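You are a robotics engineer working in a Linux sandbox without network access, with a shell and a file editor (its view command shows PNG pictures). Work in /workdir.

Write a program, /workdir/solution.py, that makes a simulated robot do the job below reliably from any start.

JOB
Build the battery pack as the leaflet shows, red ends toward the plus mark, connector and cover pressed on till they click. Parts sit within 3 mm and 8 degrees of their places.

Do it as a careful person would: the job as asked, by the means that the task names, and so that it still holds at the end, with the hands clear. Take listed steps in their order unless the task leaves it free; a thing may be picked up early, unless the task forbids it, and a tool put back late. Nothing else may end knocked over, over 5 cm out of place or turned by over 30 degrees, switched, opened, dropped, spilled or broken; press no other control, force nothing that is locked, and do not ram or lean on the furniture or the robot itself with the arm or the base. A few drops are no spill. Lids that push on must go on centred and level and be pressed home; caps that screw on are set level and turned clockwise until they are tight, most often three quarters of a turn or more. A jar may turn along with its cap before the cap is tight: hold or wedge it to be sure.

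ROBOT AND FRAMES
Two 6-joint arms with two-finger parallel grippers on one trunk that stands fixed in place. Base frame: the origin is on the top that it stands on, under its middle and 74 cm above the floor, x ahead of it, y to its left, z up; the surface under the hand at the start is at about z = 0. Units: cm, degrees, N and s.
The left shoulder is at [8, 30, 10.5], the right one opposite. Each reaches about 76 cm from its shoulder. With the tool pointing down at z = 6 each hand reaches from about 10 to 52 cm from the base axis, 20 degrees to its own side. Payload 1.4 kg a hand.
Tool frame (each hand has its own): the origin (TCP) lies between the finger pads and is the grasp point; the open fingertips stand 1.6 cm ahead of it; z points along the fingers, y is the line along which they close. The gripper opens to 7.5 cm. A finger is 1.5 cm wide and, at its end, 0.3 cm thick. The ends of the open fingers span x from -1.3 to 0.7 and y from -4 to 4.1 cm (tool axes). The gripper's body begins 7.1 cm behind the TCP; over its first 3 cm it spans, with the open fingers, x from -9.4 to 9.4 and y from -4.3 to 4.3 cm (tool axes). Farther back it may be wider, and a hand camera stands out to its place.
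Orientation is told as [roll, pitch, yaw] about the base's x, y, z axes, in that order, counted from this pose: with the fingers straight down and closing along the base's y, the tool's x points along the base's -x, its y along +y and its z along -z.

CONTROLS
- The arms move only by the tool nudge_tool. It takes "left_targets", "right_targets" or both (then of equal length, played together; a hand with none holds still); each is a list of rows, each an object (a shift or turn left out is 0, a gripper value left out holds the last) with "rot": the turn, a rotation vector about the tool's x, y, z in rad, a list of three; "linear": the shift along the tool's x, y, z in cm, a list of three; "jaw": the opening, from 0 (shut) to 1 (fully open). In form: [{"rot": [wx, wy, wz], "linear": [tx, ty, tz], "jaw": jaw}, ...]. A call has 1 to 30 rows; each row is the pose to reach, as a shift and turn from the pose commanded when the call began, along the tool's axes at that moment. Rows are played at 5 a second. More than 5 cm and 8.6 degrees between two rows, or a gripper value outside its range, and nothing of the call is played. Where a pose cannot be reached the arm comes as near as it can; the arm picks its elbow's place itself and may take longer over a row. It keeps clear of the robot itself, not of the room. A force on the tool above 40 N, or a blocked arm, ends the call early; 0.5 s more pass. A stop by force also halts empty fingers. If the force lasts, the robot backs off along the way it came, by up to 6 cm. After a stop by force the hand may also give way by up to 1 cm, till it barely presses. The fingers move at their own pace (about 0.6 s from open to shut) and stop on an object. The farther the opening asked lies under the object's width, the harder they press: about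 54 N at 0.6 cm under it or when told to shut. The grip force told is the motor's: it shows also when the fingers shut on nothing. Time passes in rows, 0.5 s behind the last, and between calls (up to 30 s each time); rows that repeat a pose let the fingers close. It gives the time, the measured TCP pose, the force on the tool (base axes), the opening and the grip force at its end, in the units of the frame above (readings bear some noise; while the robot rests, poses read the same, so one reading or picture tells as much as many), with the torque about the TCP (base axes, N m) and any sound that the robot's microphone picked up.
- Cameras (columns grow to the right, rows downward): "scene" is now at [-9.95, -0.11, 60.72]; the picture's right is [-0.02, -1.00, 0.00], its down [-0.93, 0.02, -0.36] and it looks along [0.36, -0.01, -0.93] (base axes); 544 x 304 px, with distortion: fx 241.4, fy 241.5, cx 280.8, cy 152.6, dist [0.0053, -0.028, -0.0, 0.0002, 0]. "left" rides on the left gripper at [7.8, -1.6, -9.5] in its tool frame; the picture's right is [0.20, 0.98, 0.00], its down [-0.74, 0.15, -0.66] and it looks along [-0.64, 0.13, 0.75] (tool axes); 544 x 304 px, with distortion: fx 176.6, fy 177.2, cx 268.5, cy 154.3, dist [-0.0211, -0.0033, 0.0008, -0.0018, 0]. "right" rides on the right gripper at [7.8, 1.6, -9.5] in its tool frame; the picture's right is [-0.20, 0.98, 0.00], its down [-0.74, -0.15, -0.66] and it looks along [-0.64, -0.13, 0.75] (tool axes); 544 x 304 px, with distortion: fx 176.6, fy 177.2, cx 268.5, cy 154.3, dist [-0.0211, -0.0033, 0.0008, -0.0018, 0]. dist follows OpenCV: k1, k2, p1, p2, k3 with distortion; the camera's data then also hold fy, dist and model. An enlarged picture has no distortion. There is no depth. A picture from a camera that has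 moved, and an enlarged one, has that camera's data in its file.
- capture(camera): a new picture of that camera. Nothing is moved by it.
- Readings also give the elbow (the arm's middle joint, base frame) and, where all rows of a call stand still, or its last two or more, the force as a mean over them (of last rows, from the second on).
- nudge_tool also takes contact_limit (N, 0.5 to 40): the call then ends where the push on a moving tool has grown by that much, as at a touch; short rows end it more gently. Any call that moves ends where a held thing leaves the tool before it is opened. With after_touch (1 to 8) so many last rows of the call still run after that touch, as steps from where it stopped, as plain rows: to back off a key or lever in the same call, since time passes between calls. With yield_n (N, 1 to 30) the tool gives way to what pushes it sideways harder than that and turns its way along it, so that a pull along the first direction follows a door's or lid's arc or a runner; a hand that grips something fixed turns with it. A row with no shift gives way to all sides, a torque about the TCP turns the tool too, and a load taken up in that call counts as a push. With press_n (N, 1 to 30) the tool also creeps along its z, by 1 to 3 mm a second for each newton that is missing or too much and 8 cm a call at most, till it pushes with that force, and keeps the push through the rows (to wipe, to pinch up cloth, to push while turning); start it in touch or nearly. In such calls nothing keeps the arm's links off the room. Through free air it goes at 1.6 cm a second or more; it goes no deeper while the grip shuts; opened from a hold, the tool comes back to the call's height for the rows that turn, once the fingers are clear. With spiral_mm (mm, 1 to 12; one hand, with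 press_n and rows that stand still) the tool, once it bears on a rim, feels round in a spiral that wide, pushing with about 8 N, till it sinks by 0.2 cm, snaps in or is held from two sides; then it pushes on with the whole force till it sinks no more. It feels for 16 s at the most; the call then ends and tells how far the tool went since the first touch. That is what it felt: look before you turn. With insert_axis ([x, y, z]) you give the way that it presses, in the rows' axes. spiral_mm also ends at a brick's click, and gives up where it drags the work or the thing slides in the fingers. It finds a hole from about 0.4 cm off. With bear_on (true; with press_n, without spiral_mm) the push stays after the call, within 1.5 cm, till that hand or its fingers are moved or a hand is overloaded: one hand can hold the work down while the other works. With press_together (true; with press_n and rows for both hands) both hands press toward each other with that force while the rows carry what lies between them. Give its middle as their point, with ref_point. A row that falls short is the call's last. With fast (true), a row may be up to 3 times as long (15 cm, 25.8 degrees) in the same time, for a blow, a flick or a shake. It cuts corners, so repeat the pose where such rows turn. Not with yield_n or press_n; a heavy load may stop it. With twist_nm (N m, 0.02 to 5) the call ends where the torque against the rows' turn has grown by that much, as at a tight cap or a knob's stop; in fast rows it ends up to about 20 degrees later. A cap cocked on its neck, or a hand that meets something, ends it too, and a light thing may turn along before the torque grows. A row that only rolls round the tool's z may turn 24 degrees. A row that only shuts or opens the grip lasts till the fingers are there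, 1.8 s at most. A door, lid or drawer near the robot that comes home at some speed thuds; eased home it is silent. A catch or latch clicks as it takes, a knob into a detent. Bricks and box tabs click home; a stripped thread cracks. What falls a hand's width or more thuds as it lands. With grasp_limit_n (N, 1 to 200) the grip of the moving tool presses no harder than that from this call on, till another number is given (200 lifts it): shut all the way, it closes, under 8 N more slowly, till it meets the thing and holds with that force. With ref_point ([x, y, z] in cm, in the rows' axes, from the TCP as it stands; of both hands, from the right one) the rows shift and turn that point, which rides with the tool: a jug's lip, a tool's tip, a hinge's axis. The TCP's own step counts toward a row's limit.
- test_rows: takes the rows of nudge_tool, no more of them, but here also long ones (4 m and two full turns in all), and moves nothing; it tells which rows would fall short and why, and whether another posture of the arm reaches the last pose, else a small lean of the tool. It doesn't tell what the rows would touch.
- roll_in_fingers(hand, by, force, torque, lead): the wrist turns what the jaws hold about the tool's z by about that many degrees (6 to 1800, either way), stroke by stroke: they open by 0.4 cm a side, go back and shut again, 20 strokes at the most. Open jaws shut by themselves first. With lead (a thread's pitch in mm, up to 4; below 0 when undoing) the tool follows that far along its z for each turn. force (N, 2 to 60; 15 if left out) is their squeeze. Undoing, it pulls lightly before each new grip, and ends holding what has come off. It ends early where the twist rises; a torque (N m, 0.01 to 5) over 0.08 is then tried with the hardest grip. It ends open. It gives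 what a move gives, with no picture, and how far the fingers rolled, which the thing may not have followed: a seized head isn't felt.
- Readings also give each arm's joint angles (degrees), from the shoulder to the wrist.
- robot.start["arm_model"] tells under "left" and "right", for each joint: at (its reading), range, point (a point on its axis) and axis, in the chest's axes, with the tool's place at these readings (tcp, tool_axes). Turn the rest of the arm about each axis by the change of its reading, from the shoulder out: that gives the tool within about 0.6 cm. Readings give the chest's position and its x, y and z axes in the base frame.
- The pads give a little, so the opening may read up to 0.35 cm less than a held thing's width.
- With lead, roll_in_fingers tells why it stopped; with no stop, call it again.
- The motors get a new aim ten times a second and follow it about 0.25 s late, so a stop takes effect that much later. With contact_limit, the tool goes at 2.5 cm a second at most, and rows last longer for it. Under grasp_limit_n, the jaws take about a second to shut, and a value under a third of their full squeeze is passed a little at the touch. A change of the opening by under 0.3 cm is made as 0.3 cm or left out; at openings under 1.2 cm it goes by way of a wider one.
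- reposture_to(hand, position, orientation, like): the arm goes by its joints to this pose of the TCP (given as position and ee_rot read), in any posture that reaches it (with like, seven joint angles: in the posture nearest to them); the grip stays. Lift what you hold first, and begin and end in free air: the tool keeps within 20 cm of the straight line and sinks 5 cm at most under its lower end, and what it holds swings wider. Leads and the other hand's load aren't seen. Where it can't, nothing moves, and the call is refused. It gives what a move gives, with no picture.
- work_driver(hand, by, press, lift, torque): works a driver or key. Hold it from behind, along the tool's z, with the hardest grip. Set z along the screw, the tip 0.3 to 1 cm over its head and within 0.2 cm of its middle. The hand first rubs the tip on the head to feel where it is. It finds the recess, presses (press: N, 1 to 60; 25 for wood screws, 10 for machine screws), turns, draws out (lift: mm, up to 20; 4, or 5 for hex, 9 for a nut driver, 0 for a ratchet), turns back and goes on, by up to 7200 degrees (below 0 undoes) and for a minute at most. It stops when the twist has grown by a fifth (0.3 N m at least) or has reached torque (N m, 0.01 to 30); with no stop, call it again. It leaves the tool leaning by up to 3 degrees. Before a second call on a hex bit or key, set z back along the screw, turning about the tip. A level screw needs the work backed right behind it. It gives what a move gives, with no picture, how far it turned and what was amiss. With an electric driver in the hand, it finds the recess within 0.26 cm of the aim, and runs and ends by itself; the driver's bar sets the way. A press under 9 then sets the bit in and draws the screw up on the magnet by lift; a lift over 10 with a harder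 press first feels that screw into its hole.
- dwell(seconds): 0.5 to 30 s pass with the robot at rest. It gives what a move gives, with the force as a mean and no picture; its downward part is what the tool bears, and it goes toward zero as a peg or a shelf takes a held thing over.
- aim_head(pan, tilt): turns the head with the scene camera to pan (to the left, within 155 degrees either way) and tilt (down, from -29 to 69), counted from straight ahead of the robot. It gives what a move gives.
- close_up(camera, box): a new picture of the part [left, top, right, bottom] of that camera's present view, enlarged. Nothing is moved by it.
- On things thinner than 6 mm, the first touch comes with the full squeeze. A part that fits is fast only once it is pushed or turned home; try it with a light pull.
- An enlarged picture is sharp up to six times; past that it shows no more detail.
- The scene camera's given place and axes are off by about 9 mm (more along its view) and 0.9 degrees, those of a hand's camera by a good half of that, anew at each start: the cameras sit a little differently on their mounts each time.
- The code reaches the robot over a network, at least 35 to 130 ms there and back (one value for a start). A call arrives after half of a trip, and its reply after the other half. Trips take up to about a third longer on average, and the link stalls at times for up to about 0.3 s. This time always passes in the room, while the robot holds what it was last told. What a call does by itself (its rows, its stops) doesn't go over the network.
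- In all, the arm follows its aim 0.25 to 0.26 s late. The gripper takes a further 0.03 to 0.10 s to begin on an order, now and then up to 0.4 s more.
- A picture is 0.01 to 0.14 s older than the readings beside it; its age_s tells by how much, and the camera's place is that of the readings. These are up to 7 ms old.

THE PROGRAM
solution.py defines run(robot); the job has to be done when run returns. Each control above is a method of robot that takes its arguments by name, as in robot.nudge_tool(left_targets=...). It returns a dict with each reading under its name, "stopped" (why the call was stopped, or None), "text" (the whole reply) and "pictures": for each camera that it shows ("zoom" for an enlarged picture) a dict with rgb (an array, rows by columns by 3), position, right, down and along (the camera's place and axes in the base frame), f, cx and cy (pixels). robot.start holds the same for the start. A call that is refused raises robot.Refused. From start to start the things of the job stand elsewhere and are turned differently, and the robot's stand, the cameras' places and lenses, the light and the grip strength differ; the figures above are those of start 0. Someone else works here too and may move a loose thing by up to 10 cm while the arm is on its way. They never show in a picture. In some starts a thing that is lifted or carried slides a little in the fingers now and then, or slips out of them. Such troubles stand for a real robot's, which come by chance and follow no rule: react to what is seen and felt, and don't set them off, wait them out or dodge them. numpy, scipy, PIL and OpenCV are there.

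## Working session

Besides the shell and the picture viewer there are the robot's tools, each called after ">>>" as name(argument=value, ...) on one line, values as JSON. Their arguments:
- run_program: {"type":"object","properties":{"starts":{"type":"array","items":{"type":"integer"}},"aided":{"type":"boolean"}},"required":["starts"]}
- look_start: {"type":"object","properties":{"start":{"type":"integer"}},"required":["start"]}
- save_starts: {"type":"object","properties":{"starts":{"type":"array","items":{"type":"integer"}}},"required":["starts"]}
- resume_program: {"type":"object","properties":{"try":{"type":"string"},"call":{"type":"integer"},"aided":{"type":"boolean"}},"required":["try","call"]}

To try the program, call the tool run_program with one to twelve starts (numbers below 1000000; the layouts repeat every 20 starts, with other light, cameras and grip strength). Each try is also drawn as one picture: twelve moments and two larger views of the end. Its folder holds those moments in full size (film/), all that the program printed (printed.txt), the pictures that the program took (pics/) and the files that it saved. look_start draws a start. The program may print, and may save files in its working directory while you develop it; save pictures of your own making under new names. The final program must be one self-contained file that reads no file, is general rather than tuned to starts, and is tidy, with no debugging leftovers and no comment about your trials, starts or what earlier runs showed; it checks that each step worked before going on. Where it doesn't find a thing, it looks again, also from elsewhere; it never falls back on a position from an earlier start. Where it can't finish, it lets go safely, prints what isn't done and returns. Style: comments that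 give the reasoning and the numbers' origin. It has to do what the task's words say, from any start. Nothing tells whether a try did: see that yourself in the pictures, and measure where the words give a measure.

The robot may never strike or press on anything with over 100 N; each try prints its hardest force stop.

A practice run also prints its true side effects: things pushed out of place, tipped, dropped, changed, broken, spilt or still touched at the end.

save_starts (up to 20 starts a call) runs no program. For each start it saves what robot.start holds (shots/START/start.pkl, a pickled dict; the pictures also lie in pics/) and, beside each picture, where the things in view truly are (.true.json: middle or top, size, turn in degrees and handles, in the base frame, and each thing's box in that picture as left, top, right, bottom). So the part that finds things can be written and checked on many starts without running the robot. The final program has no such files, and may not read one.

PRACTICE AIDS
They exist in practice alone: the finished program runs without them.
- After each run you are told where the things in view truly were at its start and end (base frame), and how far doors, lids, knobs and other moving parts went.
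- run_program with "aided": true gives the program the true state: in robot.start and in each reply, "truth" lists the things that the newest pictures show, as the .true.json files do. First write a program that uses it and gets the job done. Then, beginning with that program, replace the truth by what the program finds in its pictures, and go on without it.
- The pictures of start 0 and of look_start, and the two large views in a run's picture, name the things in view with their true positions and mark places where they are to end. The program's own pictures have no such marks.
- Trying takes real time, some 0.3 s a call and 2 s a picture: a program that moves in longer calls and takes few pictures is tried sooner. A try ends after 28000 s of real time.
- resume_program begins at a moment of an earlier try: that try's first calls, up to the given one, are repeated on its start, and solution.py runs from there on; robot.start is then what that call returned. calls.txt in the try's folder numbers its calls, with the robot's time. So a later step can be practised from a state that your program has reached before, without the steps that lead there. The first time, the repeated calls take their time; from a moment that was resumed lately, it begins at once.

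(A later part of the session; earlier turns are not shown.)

```bash
cd /workdir && cat dev/src/30_arm.py
```

```text
# -------------------------------------------------------------------------------- arms

JOINTS = [0, 1, 3, 4, 5, 6]         # the third of the seven readings belongs to no joint
FULL_GAP = 7.5
# Joints 2 to 5 with the hand pointing down, 12 cm up and 24 or 15 cm from the arm's base.
DRAWN_IN = np.array([[2.6, 103, 74.3, 90], [-17.2, 120.3, 76.9, 90]])
PARKED = np.r_[-65, DRAWN_IN[0], 0]         # swung outward, clear of the head's view


def skew(vectors):
    return np.cross(np.eye(3), vectors[..., None, :])


class Linkage:
    """An arm's joints as the robot reads them. Works on whole stacks of poses."""

    def __init__(self, start, side):
        model, chest = start["arm_model"][side], start["chest position"]
        self.at, self.range, self.points, axes = (
            np.array(model[key])[JOINTS] for key in ("at", "range", "point", "axis"))
        self.points, self.axes = self.points + chest, unit(axes)
        self.tool = frame(np.add(model["tcp"], chest),
                          Rotation.from_matrix(np.transpose(model["tool_axes"])).as_matrix())

    def forward(self, joints):
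        """The tool's poses, and their shift and turn for a degree of each joint."""
        change = np.radians(joints - self.at)[..., None, None]
        cross = skew(self.axes)
        links = np.tile(np.eye(4), joints.shape + (1, 1))
        links[..., :3, :3] += np.sin(change) * cross + (1 - np.cos(change)) * (cross @ cross)
        links[..., :3, 3] = self.points - (links[..., :3, :3] @ self.points[..., None])[..., 0]
        for i in range(1, 6):
            links[:, i] = links[:, i - 1] @ links[:, i]
        poses = links[:, 5] @ self.tool
        axes = (links[..., :3, :3] @ self.axes[..., None])[..., 0]
        points = (links[..., :3, :3] @ self.points[..., None])[..., 0] + links[..., :3, 3]
        shifts = np.radians(np.cross(axes, poses[:, None, :3, 3] - points))
        return poses, np.concatenate([shifts, axes], 2).transpose(0, 2, 1)

    def inverse(self, goals):
        """Joint angles for the goals, and the degrees left to the nearest joint's end
        (below 0 where a goal is out of reach)."""
        offset = goals[:, :2, 3] - self.points[0, :2]
        bearing = np.degrees(np.arctan2(offset[:, 1], offset[:, 0]))
        yaw = np.degrees(np.arctan2(-goals[:, 0, 1], goals[:, 1, 1]))
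        joints = np.tile([0., 25, 85, 60, 90, 0], (len(goals), 1))
        sense = np.sign(self.axes[0, 2])        # the left arm is the right one's mirror image
        joints[:, 0], joints[:, 5] = sense * bearing, sense * ((bearing - yaw + 180) % 360 - 180)
        weight = np.array([1, 1, 1, .3, .3, .3])        # a degree counts as 3 mm
        for _ in range(25):
            poses, jacobian = self.forward(joints)
            miss, jacobian = between(poses, goals) * weight, jacobian * weight[:, None]
            back = jacobian.transpose(0, 2, 1)
            step = np.linalg.solve(back @ jacobian + 1e-4 * np.eye(6), back @ miss[..., None])
            step = step[..., 0] / np.maximum(1, np.abs(step).max(1) / 15)
            joints = np.clip(joints + step, *self.range.T)
            if np.abs(step).max() < 1e-3:
                break
        room = np.minimum(joints - self.range[:, 0], self.range[:, 1] - joints).min(1)
        return joints, np.where(norm(miss, axis=1) < .02, room, -1)


class Arm:
    """One arm: where its hand truly is, and how to bring it somewhere."""

    # What the readings may be off by: the base's place, each joint's zero, the hand's seat
    # on the wrist, and the sag of the three lifting joints for 30 cm of reach.
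    DOUBT = np.r_[1.5, 1.5, .2, 1.5, 1, 1.5, 3, 2.5, 2.5, .4, .4, .3, .7, .7, 1, .5, .5, .5]
    PLAY = np.array([.07, .07, .07, .15, .15, .15])         # left over by the gears' play

    def __init__(self, rig, side):
        self.rig, self.side = rig, side
        self.linkage = Linkage(rig.readings, side)
        self.commanded = self.read
        self.mount = inv(self.read) @ camera_pose(rig.readings["pictures"][side])
        self.calibrated = False
        self.stiffness, self.evidence = np.diag(1 / self.DOUBT ** 2), np.zeros(len(self.DOUBT))
        self.last_joints, self.last_rest = self.joints, np.zeros(6)
        self.load = self.grip = None        # the held part, and its pose in the tool frame
        self.reply = None

    # -- readings

    def reading(self, name):
        return self.rig.readings[f"{self.side}_{name}"]

    @property
    def read(self):
        axes = Rotation.from_euler("xyz", self.reading("ee_rot"), degrees=True).as_matrix()
        return frame(self.reading("position"), axes @ np.diag([-1, 1, -1]))

    @property
    def joints(self):
        return np.array(self.reading("joint angles"))[JOINTS]

    @property
    def gap(self):
        return self.reading("finger_gap")

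    # -- from readings to the truth and back

    def error_terms(self, joints):
        poses, jacobian = self.linkage.forward(joints)
        seat = np.zeros_like(jacobian)
        seat[:, :3, :3] = seat[:, 3:, 3:] = poses[:, :3, :3]
        reach = norm(poses[:, :2, 3] - self.linkage.points[0, :2], axis=1)[:, None, None]
        base = np.broadcast_to(np.eye(6, 3), (len(joints), 6, 3))
        return np.concatenate([base, jacobian, seat, jacobian[..., 1:4] * (reach / 30 - 1)], 2)

    def error(self, joints):
        """Shift and turn from the read to the true hand. What the fitted terms left
        unexplained at the last look still holds nearby."""
        near = np.exp(-.5 * np.sum(((joints - self.last_joints) / 15) ** 2, 1))
        fitted = np.linalg.solve(self.stiffness, self.evidence)
        return self.error_terms(joints) @ fitted + near[:, None] * self.last_rest

    def learn(self, true_hand):
        """Takes in where a look at the jig has shown the hand to be."""
        joints = self.joints[None]
        terms, seen = self.error_terms(joints)[0], between(self.read, inv(self.rig.base) @ true_hand)
        # A second look from the same posture tells nothing new about the terms.
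        if not self.evidence.any() or norm(joints - self.last_joints) > 6:
            self.stiffness += terms.T @ (terms / self.PLAY[:, None] ** 2)
            self.evidence += terms.T @ (seen / self.PLAY ** 2)
        self.last_joints = joints[0]
        self.last_rest = seen - terms @ np.linalg.solve(self.stiffness, self.evidence)

    @property
    def hand(self):
        return self.rig.base @ moved(self.read, self.error(self.joints[None])[0])

    @property
    def fingers(self):
        return fingers_shape(round(max(self.gap, 0), 2)), self.hand

    @property
    def limbs(self):
        """The arm's rough bulk, for what it hides from the head's camera."""
        wrist = carry(self.read, np.array([[-4.4, 0, -24], [-2, 0, -2]]))
        ends = [self.linkage.points[1], np.array(self.reading("elbow")), *wrist]
        return Shape([rod(a, b, 7) for a, b in zip(ends, ends[1:])]), self.rig.base

    def look(self, points=None, zoom=1.):
        return self.rig.look(self.side, self.hand @ self.mount, points, zoom)

    def hands_at(self, joints):
        return self.rig.base @ moved(self.linkage.forward(joints)[0], self.error(joints))

    def solve(self, hands):
        """Readings, joint angles and room to the joints' ends with the hand at these poses."""
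        readings = goals = inv(self.rig.base) @ hands
        joints, room = self.linkage.inverse(goals)
        for _ in range(2):
            readings = moved(goals, -self.error(joints))
            joints, room = self.linkage.inverse(readings)
        return readings, joints, room

    # -- moving

    def rows(self, poses, longest=(4.5, 8)):
        """Poses on straight lines from the commanded pose through the given ones."""
        rows = [self.commanded]
        for pose in poses:
            start, step = rows[-1], between(rows[-1], pose)
            count = int(np.ceil(max(norm(step[:3]) / longest[0], norm(step[3:]) / longest[1], 1)))
            rows += [moved(start, step * (i + 1) / count) for i in range(count)]
        return rows[1:]

    def targets(self, rows, gap=None):
        jaw = {} if gap is None else {"jaw": float(np.clip(gap / FULL_GAP, 0, 1))}
        steps = between(np.eye(4), inv(self.commanded) @ np.array(rows))
        return {f"{self.side}_targets": [
            {"linear": step[:3].tolist(), "rot": np.radians(step[3:]).tolist(), **jaw}
            for step in steps]}

    def play(self, poses, gap=None, longest=(4.5, 8), **options):
        """Commands read poses; true if nothing stopped the arm short of the last one."""
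        rows = self.rows(poses, longest)
        while rows:
            batch, rows = rows[:30], rows[30:]
            self.reply = self.rig.call("nudge_tool", **self.targets(batch, gap), **options)
            short = re.search(r"as far as the arm can:([^(]*)", self.reply["text"])
            if self.reply["stopped"] or short and str(len(batch)) in re.findall(r"\d+", short[1]):
                self.commanded = self.read
                return False
            self.commanded = batch[-1]
        return True

    def set_gap(self, gap, **options):
        self.play([self.commanded] * 2, gap, **options)

    def shift(self, by, gap=None, **options):
        """A straight move from the commanded pose."""
        return self.play([shifted(self.commanded, np.asarray(by) @ self.rig.base[:3, :3])],
                         gap, **options)

    def trim(self, hand, tolerance=.05):
        """Brings the hand exactly to a pose nearby; true unless something stopped it.

        A joint sticks up to 0.5 degrees short of its aim and then jumps, so the aim is
        moved on by most of what is missing till the readings agree.
        """
        goal = self.solve(hand[None])[0][0]
        lead = between(goal, self.commanded)
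        for attempt in range(7):
            miss = between(self.read, goal)
            if norm(miss[:2]) < tolerance and abs(miss[2]) < .18 and norm(miss[3:]) < .45:
                break
            lead = np.clip(lead + .7 * miss, -.6, .6) if attempt or norm(miss[:3]) < .6 else 0 * miss
            if not self.play([moved(goal, lead)] * 2, longest=(.8, 4)):
                return False
        note("      trim", attempt, miss)
        return True

    def feel_in(self, force, width):
        """Presses straight down, feeling round in a spiral of that width if it bears on a rim."""
        down = -self.hand[2, :3]
        self.reply = self.rig.call("nudge_tool", **self.targets([self.commanded] * 2), press_n=force,
                                   spiral_mm=10 * width, insert_axis=down.tolist())
        self.commanded = self.read


class Rig:
    """The robot: its calls, its newest readings and its cameras."""

    def __init__(self, robot):
        self.robot, self.readings = robot, dict(robot.start)
        self.cameras = robot.start["pictures"]
        self.tints = {name: table_colour(picture) for name, picture in self.cameras.items()}
        self.base = HERE
        self.arms = [Arm(self, side) for side in ("left", "right")]

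    def call(self, name, **arguments):
        reply = getattr(self.robot, name)(**arguments)
        self.readings.update(reply)
        return reply

    def look(self, camera, pose=None, points=None, zoom=1.):
        """A view from the camera at this pose, enlarged round the points (or all over)."""
        wide = self.cameras[camera]
        size = np.array(wide["rgb"].shape[1::-1], float)
        low, high, extent = np.zeros(2), size, size / zoom
        boxes = [[*low, *high]] if points is None and zoom > 1 else []
        if points is not None:
            local = carry(inv(pose), points)
            flat = np.clip(local[:, :2] / np.maximum(local[:, 2:], .1), -1.8, 1.8)
            flat *= 1 + wide["dist"][0] * np.sum(flat ** 2, 1, keepdims=True)
            pixels = np.clip(wide["f"] * flat + (wide["cx"], wide["cy"]), 0, size)
            low, high = pixels.min(0), pixels.max(0)
        # As few tiles as cover it, overlapping by a twentieth.
        count = np.ceil(np.maximum((high - low) / extent - .05, .01) / .95 - 1e-6).astype(int)
        places = [(a + b) / 2 + (np.arange(n) - (n - 1) / 2) * .95 * e - e / 2
                  for a, b, n, e in zip(low, high, count, extent)]
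        for corner in itertools.product(*places):
            corner = np.clip(corner, 0, size - extent)
            boxes.append([*corner, *(corner + extent)])
        tiles = [self.call("close_up", camera=camera, box=list(map(float, box)))["pictures"]["zoom"]
                 for box in boxes]
        picture = stitched(tiles)
        pixels = picture["rgb"][::5, ::5].reshape(-1, 3) / self.tints[camera]
        bare = pixels[(norm(chroma(pixels), axis=1) < .06) & (pixels[:, 1] > .7), 1]
        level = np.percentile(bare, 65) if len(bare) > len(pixels) / 20 else 1.2
        return View(picture, self.tints[camera] * level,
                    self.base @ camera_pose(tiles[0]) if pose is None else pose)
```

```bash
cd /workdir && cat dev/src/40_job.py
```

```text
# ------------------------------------------------------------------------------- parts

SAFE = 4.3          # what travels stays this high; the open pack reaches to 2.8
ON_EDGE, LYING = HERE, turn(90 * X)
HALF_TURN = turn(180 * Z)


class Trouble(Exception):
    """A step didn't come out as it should."""


class Kind:
    """A sort of part: how to know it, hold it and set it in.

    depth: how far the fingertips reach down its sides. slides: places for them along it,
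    toward the camera, the best first. entry: the height that its foot has to clear.
    """

    def __init__(self, name, shape, key, depth, slides, entry, keyed=False):
        self.name, self.shape, self.key, self.entry = name, shape, key, entry
        self.rests = [ON_EDGE] if keyed else [ON_EDGE, LYING]
        self.turns = [HERE] if keyed else [HERE, HALF_TURN]
        self.width = shape.size[1]
        self.opening = min(self.width + 1.3, FULL_GAP - .3)
        grasps, costs = [], []
        for end, (rank, slide), lean in itertools.product(
                (HERE, HALF_TURN), enumerate(slides), (0, 8, -8, 16, -16, 25, -25, 34, -34)):
            # Leaning about the closing line gains reach; the tip's lower corner keeps its depth.
            height = shape.high[2] - depth + np.ptp(TIP_X) / 2 * abs(np.sin(np.radians(lean)))
            grasps.append(end @ frame((slide, 0, height), np.diag([1, -1, -1]))
                          @ turn(lean * Y) @ frame((-np.mean(TIP_X), 0, -TIP)))
            costs.append(.5 * rank + (lean / 14) ** 2)
        self.grasps, self.costs = np.array(grasps), np.array(costs)

    def raised(self, poses, height=SAFE):
        """The poses with the part's foot at a height."""
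        foot = carry(poses, self.shape.box)[..., 2].min(-1)
        return shifted(poses, np.maximum(height - foot, 0)[..., None] * Z)


class Part:
    def __init__(self, kind, pose):
        self.kind, self.pose = kind, pose


BOARD = Kind("board", board_shape(), GREEN, .72, (0, 2.4, -2.4, 4.5, -4.5), RIM)
PLATES = {name: Kind(f"{name} plate", plate_shape(colour), colour, .72, (0, .6, -.6), RIM)
          for name, colour in (("blue", BLUE), ("white", WHITE), ("red", RED))}
CELL = Kind("cell", cell_shape(), TEAL, 1.22, (0, .8, -.8), FLOOR + 1.8, keyed=True)
CONNECTOR = Kind("connector", connector_shape(), YELLOW, .7, (0, .5, -.5), SOCKET_RIM)
COVER = Kind("cover", cover_shape(), RED, .85, (4.5, 3, 6, 0, -3), FLOOR + 1.8, keyed=True)

# The leaflet's steps, each with its parts and their seats. The plus mark is at -y.
TO_PLUS = turn(-90 * Z)
STEPS = [
    [Part(BOARD, frame((BOARD_X, 0, FLOOR + .9)) @ TO_PLUS)],
    [Part(PLATES[name], frame((-.365, PLATE_PITCH * place, FLOOR + .9)))
     for name, place in (("blue", 1.5), ("white", .5), ("white", -.5), ("red", -1.5))],
    [Part(CELL, frame((RIB_X + CHANNEL_PITCH * x, PLATE_PITCH * y, FLOOR + .9)) @ TO_PLUS)
     for x in (.5, -.5) for y in (1, 0, -1)],
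    [Part(CONNECTOR, frame((0, SOCKET_Y, FLOOR + .8)))],
    [Part(COVER, frame((0, 0, RIM + .6)) @ TO_PLUS)],
]


def things(parts):
    return [(part.kind.shape, part.pose) for part in parts]


def around(shape, pose, margin):
    return carry(pose, shape.box + margin * np.sign(shape.box))


# --------------------------------------------------------------------------------- job

class Job:
    def __init__(self, robot):
        self.rig = Rig(robot)
        self.open = [seat for step in STEPS for seat in step]
        self.loose, self.built = [], []
        self.pads, self.leaflets = [], []
        self.busy = None

    def others(self, *but):
        """Everything on the table that is known."""
        return [(JIG, HERE), *self.pads, *things(p for p in self.loose + self.built if p not in but)]

    @property
    def tall(self):
        return [*self.leaflets, (ROBOT, self.rig.base)]

    # -- looking

    def survey(self):
        """Finds the jig and the loose parts with the head's camera."""
        rig = self.rig
        rig.call("aim_head", pan=0, tilt=60)
        view = rig.look("scene", zoom=2.85)
        search, told = Search(view, [TABLE_TOP]), inv(rig.base) @ view.pose
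        search.hide([arm.limbs for arm in rig.arms])
        found = search.find(JIG, JIG_BLUE, [HERE], lambda p: norm(p - rig.base[:3, 3], axis=1) < 75)
        if not found or found[0][1] < .65:
            raise Trouble("the jig isn't to be seen")
        fit = Fit(JIG, found[0][0], [view], [], (.7, .7, 1, .03, .03, 1.5), reaches=(14, 6, 2.5))
        view.pose = inv(fit.pose) @ view.pose
        if not self.pads:
            # The camera's own place is the less sure one: the jig stands on the table.
            jig = told @ inv(view.pose)
            sight = jig[:3, 3] - told[:3, 3]
            rig.base = inv(shifted(jig, -sight * jig[2, 3] / sight[2]))
            self.pads, self.leaflets = list(search.pads()), list(search.leaflets())
        search.supports = [TABLE_TOP, *self.pads]
        search.hide([(JIG, HERE), *self.tall])
        self.loose = []
        # Large parts first: their red and white is then not taken for a plate's.
        for kind in (COVER, CELL, BOARD, CONNECTOR, *PLATES.values()):
            count = sum(seat.kind is kind for seat in self.open)
            found = search.find(kind.shape, kind.key, kind.rests[:1], self.near_work) if count else []
            parts = [Part(kind, pose) for pose, share in found[:count] if share > .3]
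            search.hide([(Shape([centred(kind.shape.size + .4, WHITE)]), p.pose) for p in parts])
            self.loose += parts

    def near_work(self, points):
        return (norm(points, axis=1) < 46) & (carry(inv(self.rig.base), points)[:, 0] > -8)

    def calibrate(self, arm):
        """Finds where the hand's camera sits, from the fingers in its picture."""
        for gap, spread, reaches in ((7., (.4, .4, .3, .5, .5, .5), (40, 16, 6, 3)),
                                     (1.5, (.1, .1, .05, .1, .1, .1), (8, 3))):
            arm.set_gap(gap)
            shape, hand = arm.fingers
            view = arm.look(carry(hand, np.array(list(itertools.product(
                (-3, 1.5), (-gap / 2 - 2, gap / 2 + 2), (-3, 2.5))))), 2.3)
            fit = Fit(shape, hand, [view], self.others(), spread, frame(hand[:3, 3]), reaches)
            if fit.quality < .3:
                raise Trouble("the fingers aren't to be made out")
            arm.mount = inv(fit.pose) @ view.pose

    def sight_jig(self, arm, view):
        """Learns from a view of the jig where the hand truly is."""
        for spread, reaches in (((.3, .3, .3, 1, 1, 1), (16, 6, 3)), ((.05,) * 3 + (.3,) * 3, (2.5,))):
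            hand = view.pose @ inv(arm.mount)
            held = [(arm.load.kind.shape, hand @ arm.grip)] if arm.load else []
            fit = Fit(JIG, HERE, [view], [(arm.fingers[0], hand), *held, *self.others()[1:]],
                      spread, frame(hand[:3, 3]), reaches)
            view.pose = inv(fit.pose) @ view.pose
        if fit.quality < .45:
            raise Trouble("the jig isn't to be made out")
        arm.learn(view.pose @ inv(arm.mount))

    def meet_jig(self, arm):
        """An arm's first looks at the jig, from three postures, teach it its errors."""
        stands = np.array([frame((x, y, 10)) @ turn(yaw * Z) @ turn((180 + lean) * Y)
                           for x, y, yaw, lean in itertools.product(
                               (-12, -4, 0), (-9, 0, 9), range(-90, 91, 30), (0, -15, -30))])
        _, joints, room = arm.solve(stands)
        cameras = stands @ arm.mount
        cost = np.array([angle(c[:3, 2], -c[:3, 3]) for c in cameras]) / 10 + 100 * (room < 6)
        # The black fingers are measured at the first stand, clear of the black case and cover.
        eyes, tips = cameras[:, None, :3, 3], carry(stands, np.array([(0, 0, TIP), (-3, 0, -2)]))
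        ground = eyes + (tips - eyes) * eyes[..., 2:] / (eyes - tips)[..., 2:]
        dark = [(JIG, HERE), *things(p for p in self.loose if p.kind is COVER)]
        shaded = np.min([shape.clearance(pose, ground).min(1) for shape, pose in dark], 0) < 4
        for first in (True, False, False):
            best = np.argmin(cost + 20 * first * shaded)
            self.travel(arm, stands[best])
            if first:
                self.calibrate(arm)
                view = arm.look()
                found = Search(view, [TABLE_TOP]).find(JIG, JIG_BLUE, [HERE], lambda p: norm(p, axis=1) < 20)
                if not found:
                    raise Trouble("the hand's camera doesn't see the jig")
                view = arm.rig.look(arm.side, inv(found[0][0]) @ view.pose, around(JIG, HERE, 1), 1.8)
                view.pose = inv(Fit(JIG, HERE, [view], [], (.4, .4, .6, 3, 3, 2),
                                    reaches=(24, 10, 4)).pose) @ view.pose
            else:
                view = arm.look(around(JIG, HERE, 0), 1.8)
            self.sight_jig(arm, view)
            cost += 6 * np.exp(-(norm(joints - joints[best], axis=1) / 50) ** 2)
        arm.calibrated = True

    def sight_part(self, arm, part, rough):
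        """Finds a loose part's pose anew with the hand's camera."""
        kind, before = part.kind, part.pose
        view = arm.look(around(kind.shape, before, 1. if rough else .3), 2 if kind.shape.size[0] > 10 else 2.6)
        others = [arm.fingers, *self.others(part)]
        guess = before
        if rough:
            search = Search(view, [TABLE_TOP, *self.pads])
            search.hide([arm.fingers])
            found = search.find(kind.shape, kind.key, kind.rests[:1],
                                lambda p: kind.shape.clearance(before, p) < 2)
            if not found:
                raise Trouble(f"the {kind.name} isn't where it was")
            guess = max((found[0][0] @ t for t in kind.turns), key=lambda p: p[:3, 0] @ before[:3, 0])
        spread = np.array([.15, .15, .15, .03, .2, 2]) * (1.5 if rough else .7)
        fit = Fit(kind.shape, guess, [view], others, spread, guess, (14, 5, 2.5) if rough else (9, 4, 2.5))
        if fit.quality < .25:
            raise Trouble(f"the {kind.name} isn't to be made out")
        part.pose = fit.pose

    def sight_load(self, arm, view, spread):
        """Finds how the held part sits, within a spread about the fingertips."""
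        kind, pose = arm.load.kind, arm.hand @ arm.grip
        pivot = frame(carry(arm.hand, (TIP - .3) * Z), pose[:3, :3])
        fit = Fit(kind.shape, pose, [view], [arm.fingers, *self.others()], spread, pivot, (10, 4, 2.5))
        if fit.quality < .2:
            raise Trouble(f"the {kind.name} isn't to be made out in the fingers")
        return inv(arm.hand) @ fit.pose

    def look_at_load(self, arm):
        """One picture of the held part's near half and of what lies round it."""
        half = min(arm.load.kind.shape.size[0] / 2, 5.5)
        return arm.look(carry(arm.hand, np.array([(half + 1, 0, 2), (-1, 0, 2)])), 2.)

    # -- planning

    def efforts(self, arm, kind, poses, obstacles):
        """What each grasp costs at each pose; without end where it can't be had."""
        hands = (poses[:, None] @ kind.grasps).reshape(-1, 4, 4)
        above = (kind.raised(poses)[:, None] @ kind.grasps).reshape(-1, 4, 4)
        room = arm.solve(np.vstack([hands, above]))[2].reshape(2, -1).min(0)
        cost = np.where(room > (3 if arm.calibrated else 5), np.maximum(10 - room, 0) / 4, np.inf)
        able = np.isfinite(cost)
        fingers, body = (carry(hands[able], points) for points in hand_points(kind.opening))
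        for points, keep, group in ((fingers, .4, obstacles + self.tall),
                                    (body, 1.5, obstacles + self.tall + [TABLE_TOP])):
            clear = np.min([shape.clearance(pose, points, 1.5).min(1) for shape, pose in group], 0)
            cost[able] += np.where(clear > keep - 1, 12 * np.maximum(keep - clear, 0), np.inf)
        return cost.reshape(len(poses), -1)

    def plan(self, seats):
        """The part, its seat, the arm and the grasp to go on with. Parts of a kind are
        shared out among their seats so that as many as can go straight in."""
        kind = seats[0].kind
        seats = [seat for seat in seats if seat.kind is kind]
        parts = [part for part in self.loose if part.kind is kind]
        if not parts:
            raise Trouble(f"no {kind.name} is to be seen")
        goals = np.array([seat.pose @ t for seat in seats for t in kind.turns])
        cost = []           # by arm, part, seat and its turn, grasp
        for arm in self.rig.arms:
            taking = np.vstack([self.efforts(arm, kind, p.pose[None], self.others(p)) for p in parts])
            setting = self.efforts(arm, kind, goals, [])
            cost.append(taking[:, None] + setting + kind.costs + .3 * (arm is not self.busy))
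        cost = np.reshape(cost, (2, len(parts), len(seats), len(kind.turns), -1))
        least = np.minimum(cost.min((0, 3, 4)), 40)
        p, s = min(zip(*linear_sum_assignment(least)), key=lambda pair: least[pair])
        if least[p, s] == 40:
            raise Trouble(f"no grasp brings the {kind.name} to its seat")
        a, t, g = np.unravel_index(cost[:, p, s].argmin(), cost[:, p, s].shape)
        return self.rig.arms[a], parts[p], kind.grasps[g], seats[s], seats[s].pose @ kind.turns[t]

    # -- moving

    def swing(self, arm, end, gap=None):
        """Takes the arm to joint angles: straight, or drawn in to pass what stands tall."""
        start = arm.joints
        points = np.vstack(hand_points(arm.gap))
        if arm.load:
            points = np.vstack([points, carry(arm.grip, arm.load.kind.shape.box)])
        routes = []
        for share, via in ((0, 0), (.5, 0), (1, 0), (1, 1)):
            stops = np.array([start, start, end, end])
            stops[1:3, 1:5] += share * (DRAWN_IN[via] - stops[1:3, 1:5])
            joints = np.vstack([np.linspace(a, b, int(norm(b - a) / 5) + 2)[1:]
                                for a, b in zip(stops, stops[1:]) if norm(b - a) > 0] + [end])
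            swept = carry(arm.hands_at(joints), points)
            lowest = swept[..., 2].min(1)
            lift = np.maximum(min(SAFE, lowest[-1]) - lowest, 0)
            clear = min(shape.clearance(pose, swept + lift[:, None, None] * Z).min()
                        for shape, pose in self.tall)
            routes.append((min(clear, 2.5) - .1 * share, shifted(arm.linkage.forward(joints)[0], lift[:, None] * Z)))
        poses = max(routes, key=lambda route: route[0])[1]
        if not arm.play(list(poses), gap):
            raise Trouble("the arm was stopped on its way")

    def travel(self, arm, hand, gap=None):
        if self.busy not in (None, arm):
            self.park()
        self.busy = arm
        _, (end,), (room,) = arm.solve(hand[None])
        if room < 0:
            raise Trouble("a pose is out of reach")
        self.swing(arm, end, gap)

    def park(self):
        for arm in self.rig.arms:
            if norm(arm.joints - PARKED) > 10:
                self.swing(arm, PARKED)
        self.busy = None

    def rise(self, arm):
        """Lifts the hand and its load to the height for travelling."""
        points = hand_points(arm.gap)[0]
        if arm.load:
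            points = carry(arm.grip, arm.load.kind.shape.box)
        arm.shift(max(SAFE + .2 - carry(arm.hand, points)[:, 2].min(), 0) * Z, longest=(1.2, 8))

    def step_aside(self, arm, kind, hand):
        """Thin parts are looked at from 4 cm beside the hand's pose, where their faces show."""
        aside = frame(np.sign(arm.mount[1, 3]) * max(4.4 - kind.width, 0) * Y)
        stands = hand @ np.array([aside, inv(aside), HERE])
        self.travel(arm, stands[np.argmax(arm.solve(stands)[2] > 1)], kind.opening)

    def pick(self, arm, part, grasp):
        kind = part.kind
        self.step_aside(arm, kind, kind.raised(part.pose) @ grasp)
        self.sight_part(arm, part, rough=True)
        over = kind.shape.high[2] - carry(grasp, TIP * Z)[2] + .5
        self.travel(arm, kind.raised(part.pose) @ grasp)
        if not (arm.trim(shifted(part.pose @ grasp, over * Z), .1)
                and arm.shift(-over * Z, longest=(.4, 8))):
            raise Trouble(f"the fingers can't get down round the {kind.name}")
        self.sight_part(arm, part, rough=False)
        arm.trim(part.pose @ grasp, .07)
        arm.set_gap(0)
        if not -.4 < arm.gap - kind.width < .25 or arm.gap < .05:
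            arm.set_gap(kind.opening)
            raise Trouble(f"the fingers didn't close on the {kind.name}")
        # The pads square the part up and centre it.
        grip = inv(arm.hand) @ part.pose
        square = Rotation.align_vectors([Y * np.sign(grip[1, 1])], [grip[:3, 1]])[0].as_matrix()
        arm.load, arm.grip = part, frame(grip[:3, 3] * (1, 0, 1), square @ grip[:3, :3])
        self.loose.remove(part)
        arm.grip = self.sight_load(arm, self.look_at_load(arm), (.1, .04, .003, .03, .03, .3))
        self.rise(arm)

    def line_up(self, arm, pose):
        """Brings the held part just over its seat, till the camera finds it within 0.5 mm."""
        kind = arm.load.kind
        goal = kind.raised(pose, kind.entry + .45)
        self.travel(arm, kind.raised(pose) @ inv(arm.grip))
        for attempt in range(6):
            view = self.look_at_load(arm)
            self.sight_jig(arm, view)
            self.sight_load(arm, view, (.2, .002, .1, .02, 1.5, .02))
            miss = carry(arm.hand @ arm.grip, kind.shape.box) - carry(goal, kind.shape.box)
            foot = np.abs(miss[kind.shape.box[:, 2] < 0]).max(0)
            note("   miss", foot)
            if attempt and foot[:2].max() < .06 + .01 * attempt and foot[2] < .3:
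                return
            if not arm.trim(goal @ inv(arm.grip)):
                raise Trouble(f"the {kind.name} can't be brought over its seat")

    def place(self, arm, seat, pose):
        part, kind = arm.load, arm.load.kind
        self.line_up(arm, pose)
        left = (arm.hand @ arm.grip)[2, 3] - pose[2, 3]
        if kind is CELL:
            arm.shift(-(left - .3) * Z, longest=(.4, 8), contact_limit=6)
            left = (arm.hand @ arm.grip)[2, 3] - pose[2, 3]
        if kind is not CELL or left > 1:
            arm.feel_in(8, .4)
        if kind in (CONNECTOR, COVER):
            note("left", between(pose, arm.hand @ arm.grip))
            arm.feel_in(25, .3)
        note("left", between(pose, arm.hand @ arm.grip))
        view = self.look_at_load(arm)
        self.sight_jig(arm, view)
        note("left", between(pose, arm.hand @ self.sight_load(arm, view, (.2, .002, .1, .02, 1.5, .02))))
        arm.set_gap(kind.width + (.35 if kind is CELL else .6))
        hand = arm.hand
        arm.load, part.pose = None, pose
        self.built.append(part)
        self.open.remove(seat)
        self.rise(arm)
        self.step_aside(arm, kind, shifted(hand, 3 * Z))
        view = arm.look(around(kind.shape, pose, 0), 2.)
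        self.sight_jig(arm, view)
        fit = Fit(kind.shape, pose, [view], [arm.fingers, *self.others(part)], (.06, .04, .4, .03, 3, .3), pose, (16, 6, 3))
        note("seated", kind.name, between(pose, fit.pose).round(2))

    def build(self):
        if not self.loose:
            self.park()
            self.survey()
        for step in STEPS:
            while seats := [seat for seat in step if seat in self.open]:
                arm, part, grasp, seat, pose = self.plan(seats)
                if not arm.calibrated:
                    self.meet_jig(arm)
                    continue
                self.pick(arm, part, grasp)
                self.place(arm, seat, pose)
        self.park()


def run(robot):
    Job(robot).build()
```

```bash
cd /workdir && cat dev/src/20_vision.py dev/src/25_search.py
```

```text
# ------------------------------------------------------------------- fitting to pictures

def camera_pose(picture):
    """The pose of a camera in the base frame, as the robot reads it."""
    axes = np.array([picture[k] for k in ("right", "down", "along")]).T
    return frame(picture["position"], Rotation.from_matrix(axes).as_matrix())


def chroma(colour):
    """Red-green and yellow-blue content, whatever the brightness."""
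    r, g, b = np.moveaxis(colour, -1, 0)
    return np.stack([r - g, (r + g) / 2 - b], -1) / ((r + g + b)[..., None] / 3 + .08)


def contrast(step):
    """A colour step with its brightness counted down: shadows change that the most."""
    return step - .5 * step.mean(-1, keepdims=True)


def table_colour(picture):
    """The table fills most of any wide picture, so the commonest bright colour is its own."""
    pixels = picture["rgb"][::3, ::3].reshape(-1, 3).astype(float)
    pixels = pixels[pixels.sum(1) > np.percentile(pixels.sum(1), 40)]
    colour, tints = np.median(pixels, 0), chroma(pixels / 255)
    for width in (.15, .08, .04, .04):
        colour = np.median(pixels[norm(tints - chroma(colour / 255), axis=1) < width], 0)
    return colour


def lens(picture):
    return np.array([[picture["f"], 0, picture["cx"]], [0, picture["f"], picture["cy"]], [0, 0, 1]])


def stitched(tiles):
    """Enlarged pictures joined into one. Each has its own exposure, so each is made as
    bright as those before it where they overlap."""
    f = max(tile["f"] for tile in tiles)
    corners = np.array([inv(lens(tile)) @ (u, v, 1) for tile in tiles
                        for u, v in ((0, 0), np.subtract(tile["rgb"].shape[1::-1], 1))])[:, :2] * f
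    cx, cy = -corners.min(0)
    size = tuple(np.ptp(corners, axis=0).astype(int) + 1)
    joined = {"f": f, "cx": cx, "cy": cy, "rgb": np.zeros((*size[::-1], 3), np.float32)}
    for tile in tiles:
        warp, rgb = (lens(joined) @ inv(lens(tile)))[:2], tile["rgb"].astype(np.float32)
        inside = cv2.warpAffine(np.ones(rgb.shape[:2]), warp, size, flags=cv2.INTER_NEAREST) > 0
        new = cv2.warpAffine(rgb, warp, size, flags=cv2.INTER_CUBIC, borderMode=cv2.BORDER_REPLICATE)[inside]
        old = joined["rgb"][inside]
        fair = (np.maximum(new, old).max(1) < 250) & (np.minimum(new, old).max(1) > 10)
        joined["rgb"][inside] = new * (old[fair].sum() + 1) / (new[fair].sum() + 1)
    return joined


class View:
    """One picture without distortion, its colours divided by the table's."""

    def __init__(self, picture, white, pose):
        self.f, self.centre = picture["f"], np.array([picture["cx"], picture["cy"]])
        self.image = (picture["rgb"] / white).astype(np.float32)
        self.size = np.array(self.image.shape[1::-1])
        self.pose = pose

    @property
    def eye(self):
        return self.pose[:3, 3]

    def rays(self, pixels):
        local = np.concatenate([(pixels - self.centre) / self.f, np.ones_like(pixels[..., :1])], -1)
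        return unit(local) @ self.pose[:3, :3].T

    def project(self, points):
        local = carry(inv(self.pose), points)
        return self.f * local[..., :2] / np.maximum(local[..., 2:], 1e-3) + self.centre

    def shows(self, pixels, margin=2):
        return ((pixels > margin) & (pixels < self.size - 1 - margin)).all(-1)

    def sample(self, pixels, blur=.7):
        image = cv2.GaussianBlur(self.image, (0, 0), blur)
        pixels = pixels.astype(np.float32)
        return cv2.remap(image, pixels[..., 0], pixels[..., 1], cv2.INTER_LINEAR,
                         borderMode=cv2.BORDER_REPLICATE)


def cast_all(things, eye, rays):
    """Distance and colour at which rays first meet any of the (shape, pose) pairs."""
    depth, colour = np.full(len(rays), np.inf), np.ones((len(rays), 3))
    for shape, pose in things:
        d, c, normal = shape.cast(pose, eye, rays)
        colour[d < depth] = lit(c, normal)[d < depth]
        depth = np.minimum(depth, d)
    return depth, colour


def outline(shape, pose, view, others, spacing):
    """Points on the edges that the view should show.

    Gives the points, the edge's normal in the picture, and the colours expected before
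    and behind the edge along that normal.
    """
    eye = view.eye
    ends, normals = carry(pose, shape.edges[:, :2]), shape.edges[:, 2:] @ pose[:3, :3].T
    facing = np.einsum("eki,ei->ek", normals, unit(eye - ends.mean(1)))
    order = np.argsort(-facing, axis=1)
    normals = np.take_along_axis(normals, order[..., None], 1)
    crease = facing.min(1) > 0
    smooth = shape.edge_plain | (np.sum(normals[:, 0] * normals[:, 1], 1) > .9)
    wanted = (facing.max(1) > 0) & ~(crease & smooth)
    along = ends[:, 1] - ends[:, 0]
    sight = ends.mean(1) - eye
    pixels = view.f * norm(np.cross(along, unit(sight)), axis=1) / norm(sight, axis=1)
    count = np.where(wanted & (pixels > 1.5), np.clip(np.round(pixels / spacing), 1, 200), 0)
    count = count.astype(int)
    e = np.repeat(np.arange(len(count)), count)
    share = (np.arange(len(e)) - np.repeat(np.cumsum(count) - count, count) + .5) / count[e]
    points = ends[e, 0] + along[e] * share[:, None]
    seen = view.shows(view.project(points))
    e, points = e[seen], points[seen]
    front, back, along, crease = normals[e, 0], normals[e, 1], unit(along[e]), crease[e]
    # 'out' leads across the line of sight, away from the face that is turned to the camera.
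    out = unit(np.cross(points - eye, along))
    out *= np.sign(np.sum(out * (back - front * np.sum(front * back, 1)[:, None]), 1))[:, None]
    bulge = np.where(crease[:, None], unit(front + back), out)
    points = points + shape.edge_radius[e, None] * (bulge - front - back)
    distance = norm(points - eye, axis=1)
    rays = unit(points + out * (distance / view.f * .7)[:, None] - eye)
    depth, behind = cast_all(others, eye, rays)
    own_depth, *own = shape.cast(pose, eye, rays, skip=shape.owner[e])
    behind = np.where((own_depth < depth)[:, None], lit(*own, rays, behind), behind)
    before = lit(shape.edge_colour[e], front, rays, behind)
    behind[crease] = lit(shape.edge_colour[e], back, rays, behind)[crease]
    seen = np.minimum(depth, own_depth) > distance * (1 - 3 / view.f) - .02
    seen &= norm(behind - before, axis=1) > .12 * norm(behind + before, axis=1) / 2
    tangent = unit(view.project(points + .01 * along) - view.project(points))
    normal = tangent[:, ::-1] * (1, -1)
    side = np.sum(normal * (view.project(points + .01 * out) - view.project(points)), 1)
    return points[seen], (normal * np.sign(side)[:, None])[seen], before[seen], behind[seen]


def edge_candidates(view, pixels, normal, before, behind, reach):
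    """Places along each normal (in pixels) where the picture has the expected colour step,
    each with a score from 0 to 1."""
    step = max(1., reach / 14)
    offsets = step * np.arange(-np.ceil(reach / step) - 3, np.ceil(reach / step) + 3.5)
    line = pixels[:, None] + normal[:, None] * offsets[:, None]
    aside = normal[:, None, ::-1] * (1.5, -1.5)
    strips = view.sample(np.vstack([line - aside, line, line + aside]), .7 * step)
    profile = strips.reshape(3, *line.shape[:2], 3).mean(0)
    rise = contrast(profile[:, 2:] - profile[:, :-2])
    strength = norm(rise, axis=2)
    low, mid, high = strength[:, 1:-3], strength[:, 2:-2], strength[:, 3:-1]
    place = offsets[3:-3] + step * .5 * (low - high) / np.minimum(low - 2 * mid + high, -1e-6)
    agree = np.einsum("nki,ni->nk", unit(rise[:, 2:-2]), unit(contrast(behind - before)))
    # Under 0.012 a step is grain; from 0.05 on (a tenth of the case's grey) it is sure.
    score = ((mid >= low) & (mid > high)) * np.clip((mid - .012) / .04, 0, 1)
    score *= np.clip(agree, 0, 1) ** 3 * view.shows(line[:, 3:-3], 1)
    for side, colour in ((profile[:, 1:-5], before), (profile[:, 5:-1], behind)):
        expected = chroma(colour)[:, None]
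        score *= np.exp(-.5 * (norm(chroma(side) - expected, axis=2)
                               / (.25 + .3 * norm(expected, axis=2))) ** 2)
    best = np.argsort(-score, axis=1)[:, :6]
    return np.take_along_axis(place, best, 1), np.take_along_axis(score, best, 1)


class Fit:
    """The pose of a shape in some views, found from a guess that may be off by `spread`.

    spread holds three shifts and three turns, in and about the pivot pose. `quality` is the
    share of the expected edges that were found and `error` the spread that remains.
    """

    def __init__(self, shape, guess, views, others, spread, pivot=None, reaches=(10, 4, 2.5)):
        self.pivot = frame(guess[:3, 3]) if pivot is None else pivot
        self.spread = np.array(spread, float)
        self.step, self.pose = np.zeros(6), guess
        self.quality, self.count, self.error = 0., 0, self.spread
        for stage, reach in enumerate(reaches):
            found = [self.measure(shape, view, others, reach) for view in views]
            found = [f for f in found if f]
            if not found:
                self.quality = 0.
                return
            lever, place, score = (np.vstack(column) for column in zip(*found))
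            self.solve(lever, place, score, reach, search=stage == 0 and reach > 5)
            self.pose = displaced(self.step, self.pivot) @ guess

    def measure(self, shape, view, others, reach):
        """For each edge point: its pixels per unit of step, and its candidates."""
        points, normal, before, behind = outline(shape, self.pose, view, others, 4 + reach / 5)
        if len(points) < 4:
            return None
        pixels = view.project(points)
        pivot = self.pivot @ frame(self.step[:3])
        lever = [np.sum((view.project(carry(displaced(1e-3 * axis, pivot), points)) - pixels)
                        * normal, 1) * 1e3 for axis in np.eye(6)]
        return np.array(lever).T, *edge_candidates(view, pixels, normal, before, behind, reach)

    def solve(self, lever, place, score, reach, search):
        """Pulls the edges to their candidates, ever more narrowly."""
        prior = np.diag(1 / self.spread ** 2)
        # Neighbouring points share their errors, so many of them count for little more.
        worth = min(1., 150 / len(lever))

        def pull(step, width):
            miss = place - (lever @ step)[:, None]
            weight = score * np.exp(-.5 * (miss / width) ** 2)
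            return miss, weight, weight.sum(1)

        def merit(step, width):
            total = self.step + step
            return worth * np.log(.1 + pull(step, width)[2]).sum() - .5 * total @ prior @ total

        def settle(step, widths):
            for width in widths:
                miss, weight, total = pull(step, width)
                trust = worth * total / (total + .1) / max(width / 2, .4) ** 2
                stiffness = lever.T @ (lever * trust[:, None]) + prior
                aim = (weight * miss).sum(1) / (total + 1e-9)
                step = step + np.linalg.solve(
                    stiffness, lever.T @ (trust * aim) - prior @ (self.step + step))
            return step, stiffness

        last = max(.7, reach / 8)
        starts = [(np.zeros(6), reach / 2)]
        if search:      # a likely wrong neighbour is ruled out by trying many starting poses
            trials = np.random.default_rng(0).normal(size=(400, 6)) * self.spread
            ranked = sorted(trials, key=lambda trial: -merit(trial, reach / 5))
            starts += [(trial, reach / 4) for trial in ranked[:8]]
        results = [settle(step, np.geomspace(width, last, 10)) for step, width in starts]
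        step, stiffness = max(results, key=lambda result: merit(result[0], last))
        self.step = self.step + step
        self.count = len(lever)
        self.quality = np.mean(pull(step, max(last, 1.))[2] > .15)
        self.error = np.sqrt(np.diag(inv(stiffness)))



# ------------------------------------------------------------------- searching pictures

def ramp(value, nought, one):
    return np.clip((value - nought) / (one - nought), 0, 1)


class Search:
    """Finds things in a view by their colours, wherever they rest on the supports."""

    def __init__(self, view, supports):
        self.view, self.supports, self.maps = view, supports, {}
        self.open = (view.image.max(2) > 0).astype(np.float32)
        image = cv2.GaussianBlur(view.image, (0, 0), .7)
        self.tint = chroma(image)
        # The light falls off toward the picture's rim, so brightness is taken from the
        # bare table nearby; white stands out from it most in blue.
        small = cv2.resize(image, None, fx=1 / 8, fy=1 / 8, interpolation=cv2.INTER_AREA)
        bare = ((norm(chroma(small), axis=2) < .06) & (small[..., 2] > .7)).astype(np.float32)
        sums = [cv2.GaussianBlur(a, (0, 0), view.f / 100) + 1e-3 for a in (bare * small[..., 2], bare)]
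        self.bright = image[..., 2] / cv2.resize(sums[0] / sums[1], tuple(view.size))

    def hide(self, things):
        """Leaves out the parts of the picture that known things cover."""
        for shape, pose in things:
            for solid in shape.bulk:
                pixels = self.view.project(carry(pose, solid.corners))
                if np.abs(pixels).max() < 1e4:      # all of it is in front of the camera
                    cv2.fillConvexPoly(self.open, cv2.convexHull(np.round(pixels).astype(np.int32)), 0)

    def likeness(self, colour):
        """From 0 to 1 for each pixel. Thin things mix with their ground, so half the
        colour's strength is enough where the hue is right."""
        if colour not in self.maps:
            wanted = chroma(np.array(colour, np.float32))
            if norm(wanted) > .2:
                share = self.tint @ wanted / (wanted @ wanted)
                aside = self.tint @ (wanted[::-1] * (1, -1)) / (wanted @ wanted)
                alike = ramp(share, .25, .55) * np.exp(-(aside / np.maximum(share, .25) / .35) ** 2)
            else:
                shade = (.62, .48) if colour[1] < .5 else (1.08, 1.18)
                alike = ramp(norm(self.tint - wanted, axis=2), .3, .15) * ramp(self.bright, *shade)
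            self.maps[colour] = alike.astype(np.float32)
        return self.maps[colour]

    def match(self, colour, points):
        """How like the colour the points look, and whether they can be seen at all."""
        pixels = self.view.project(points).astype(np.float32)
        return [cv2.remap(image, pixels, None, cv2.INTER_LINEAR)
                for image in (self.likeness(colour), self.open)]

    def score(self, shape, key, poses, thinning=1):
        """For each pose: the area that has its expected colour, less what fails to and
        what spills over the outline; and the same as a share of the whole."""
        points, normals, colours, area = shape.skin
        normals = normals[::thinning] @ poses[:, :3, :3].transpose(0, 2, 1)
        points, colours = carry(poses, points[::thinning]), colours[::thinning]
        facing = np.einsum("nki,ni->nk", normals, unit(self.view.eye - poses[:, :3, 3]))
        right = whole = 1e-6
        for colour in set(map(tuple, colours)) - {STEEL, DARK}:     # these mirror what is near
            own = (colours == colour).all(1)
            weight = np.maximum(facing[:, own], 0) * area * thinning
            if colour == WHITE:         # it shows grey but on upward faces
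                weight *= normals[:, own, 2] > .7
            alike, seen = self.match(colour, points[:, own])
            right = right + (weight * seen * alike).sum(1)
            whole = whole + (weight * (.3 + .7 * seen)).sum(1)
        # Of two points over each other beside the thing, one lies outside its outline.
        upright = np.abs(poses[0, 2, :3]).argmax()
        steps = [s for s in itertools.product(np.linspace(-1, 1, 5), repeat=2) if 1 in np.abs(s)]
        reach = shape.size / 2 + .45 * (np.arange(3) != upright)
        rings = [(shape.low + shape.high) / 2 + np.insert(steps, upright, level, 1) * reach
                 for level in (-1, 1)]
        spill = np.minimum(*[np.multiply(*self.match(key, carry(poses, ring))) for ring in rings])
        share = right / whole - .7 * spill.mean(1)
        return whole * (share - .35), share

    def climb(self, shape, key, pose):
        """The best pose near a rough one, by random steps that take after the best ones."""
        random, free = np.random.default_rng(0), np.eye(6)[[0, 1, 5]]
        length = shape.size[0]
        scatter = np.diag([.2 + length / 8, .2 + min(shape.size[1:]) / 8, 60 / length]) ** 2
        axes = frame(axes=np.c_[pose[:3, 0], np.cross(Z, pose[:3, 0]), Z])
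        free[:, :3] = free[:, :3] @ axes[:3, :3].T
        for thinning in (3,) * 7 + (1,) * 3:
            steps = random.multivariate_normal(np.zeros(3), scatter, 48)
            best = steps[np.argsort(-self.score(shape, key, moved(pose, steps @ free), thinning)[0])[:8]]
            pose, scatter = moved(pose, best.mean(0) @ free), .3 * scatter + .7 * best.T @ best / len(best)
        return *np.ravel(self.score(shape, key, pose[None])), pose

    def find(self, shape, key, rests, region):
        """Poses and their shares, the best first. key is the colour that gives the thing
        away, rests are the ways it can lie, region tells which places are worth a look."""
        random, eye = np.random.default_rng(0), self.view.eye
        pixels = random.permutation(np.argwhere(self.likeness(key) * self.open > .5))[:40000]
        rays = self.view.rays(pixels[:, ::-1].astype(float))
        rays = rays[rays[:, 2] < -.15]
        ground = eye + rays * cast_all(self.supports, eye, rays)[0][:, None]
        worth = region(ground)
        rays, ground = rays[worth], ground[worth]
        if not len(rays):
            return []
        # Each square centimetre that shows the colour gets the same number of guesses.
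        _, square, count = np.unique(np.round(ground[:, :2]), axis=0, return_inverse=True,
                                     return_counts=True)
        chance = 1 / count[square.ravel()] / len(count)
        points, normals, colours, _ = shape.skin
        found = []
        for rest in rests:
            # A guess puts a point of the thing's top on a pixel's ray, at any turn.
            marks = points[(colours == key).all(1) & (normals @ rest[2, :3] > .5)]
            foot = carry(rest, shape.box)[:, 2].min()
            pick = random.choice(len(rays), int(np.clip(150 * len(count), 3000, 20000)), p=chance)
            marks = marks[random.integers(len(marks), size=len(pick))]
            height = ground[pick, 2] + carry(rest, marks)[:, 2] - foot
            poses = (frame(eye + rays[pick] * ((height - eye[2]) / rays[pick, 2])[:, None])
                     @ turn(random.uniform(0, 360, (len(pick), 1)) * Z) @ rest @ frame(-marks))
            merit = np.concatenate([self.score(shape, key, batch, 7)[1]
                                    for batch in np.array_split(poses, len(poses) // 3000 + 1)])
            enough = max(.15, merit.max() / 2)
            for _ in range(24):
                if merit.max() < enough:
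                    break
                pose = poses[merit.argmax()]
                same = norm(poses[:, :3, 3] - pose[:3, 3], axis=1) < shape.size[0] / 3
                merit[same & (poses[:, :3, 0] @ pose[:3, 0] > .7)] = -1
                found.append(self.climb(shape, key, pose))
        best = []
        for _, share, pose in sorted(found, key=lambda f: -f[0]):
            if share > .3 and all(shape.clearance(other, carry(pose, points[::10])).mean() > .5
                                  for other, _ in best):
                best.append((pose, share))
        return sorted(best, key=lambda b: -b[1])

    def patches(self, colour, height, bridged):
        """Outlines of the large areas of a colour, as they would lie at a height."""
        mask = (self.likeness(colour) * self.open > .6).astype(np.uint8)
        bridged = int(bridged * self.view.f / norm(self.view.eye))
        for operation, size in ((cv2.MORPH_OPEN, 5), (cv2.MORPH_CLOSE, bridged)):
            mask = cv2.morphologyEx(mask, operation, np.ones((size, size)))
        for contour in cv2.findContours(mask, cv2.RETR_EXTERNAL, cv2.CHAIN_APPROX_NONE)[0]:
            rays = self.view.rays(contour[:, 0].astype(float))
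            yield (self.view.eye + rays * (height - self.view.eye[2]) / rays[:, 2:])[:, :2]

    def pads(self):
        """The pink mats that parts lie on, as boxes half a centimetre high."""
        for points in self.patches(PINK, .4, 3):
            middle, size, yaw = cv2.minAreaRect(points.astype(np.float32))
            if min(size) > 2 and max(size) > 8:
                yield Shape([centred((*size, .5), PINK)]), frame((*middle, .25)) @ turn(yaw * Z)

    def leaflets(self):
        """Keep-out wedges for the white boards that stand behind the work. They are 26 cm
        high and lean back by 30 degrees or more; their white begins 0.7 cm off the foot."""
        for points in self.patches(WHITE, 0, 1):
            foot = np.percentile(points[:, 0], 2) - .7
            if foot > JIG.high[0] and np.ptp(points[:, 0]) > 20:
                sides = points[points[:, 0] < foot + 12, 1]
                yield Shape([Solid([(x, y, z) for y in (sides.min() - 3, sides.max() + 3)
                                    for x, z in ((foot, 0), (foot + 12, 26), (foot + 30, 26), (foot + 30, 0))],
                                   WHITE)]), HERE
```

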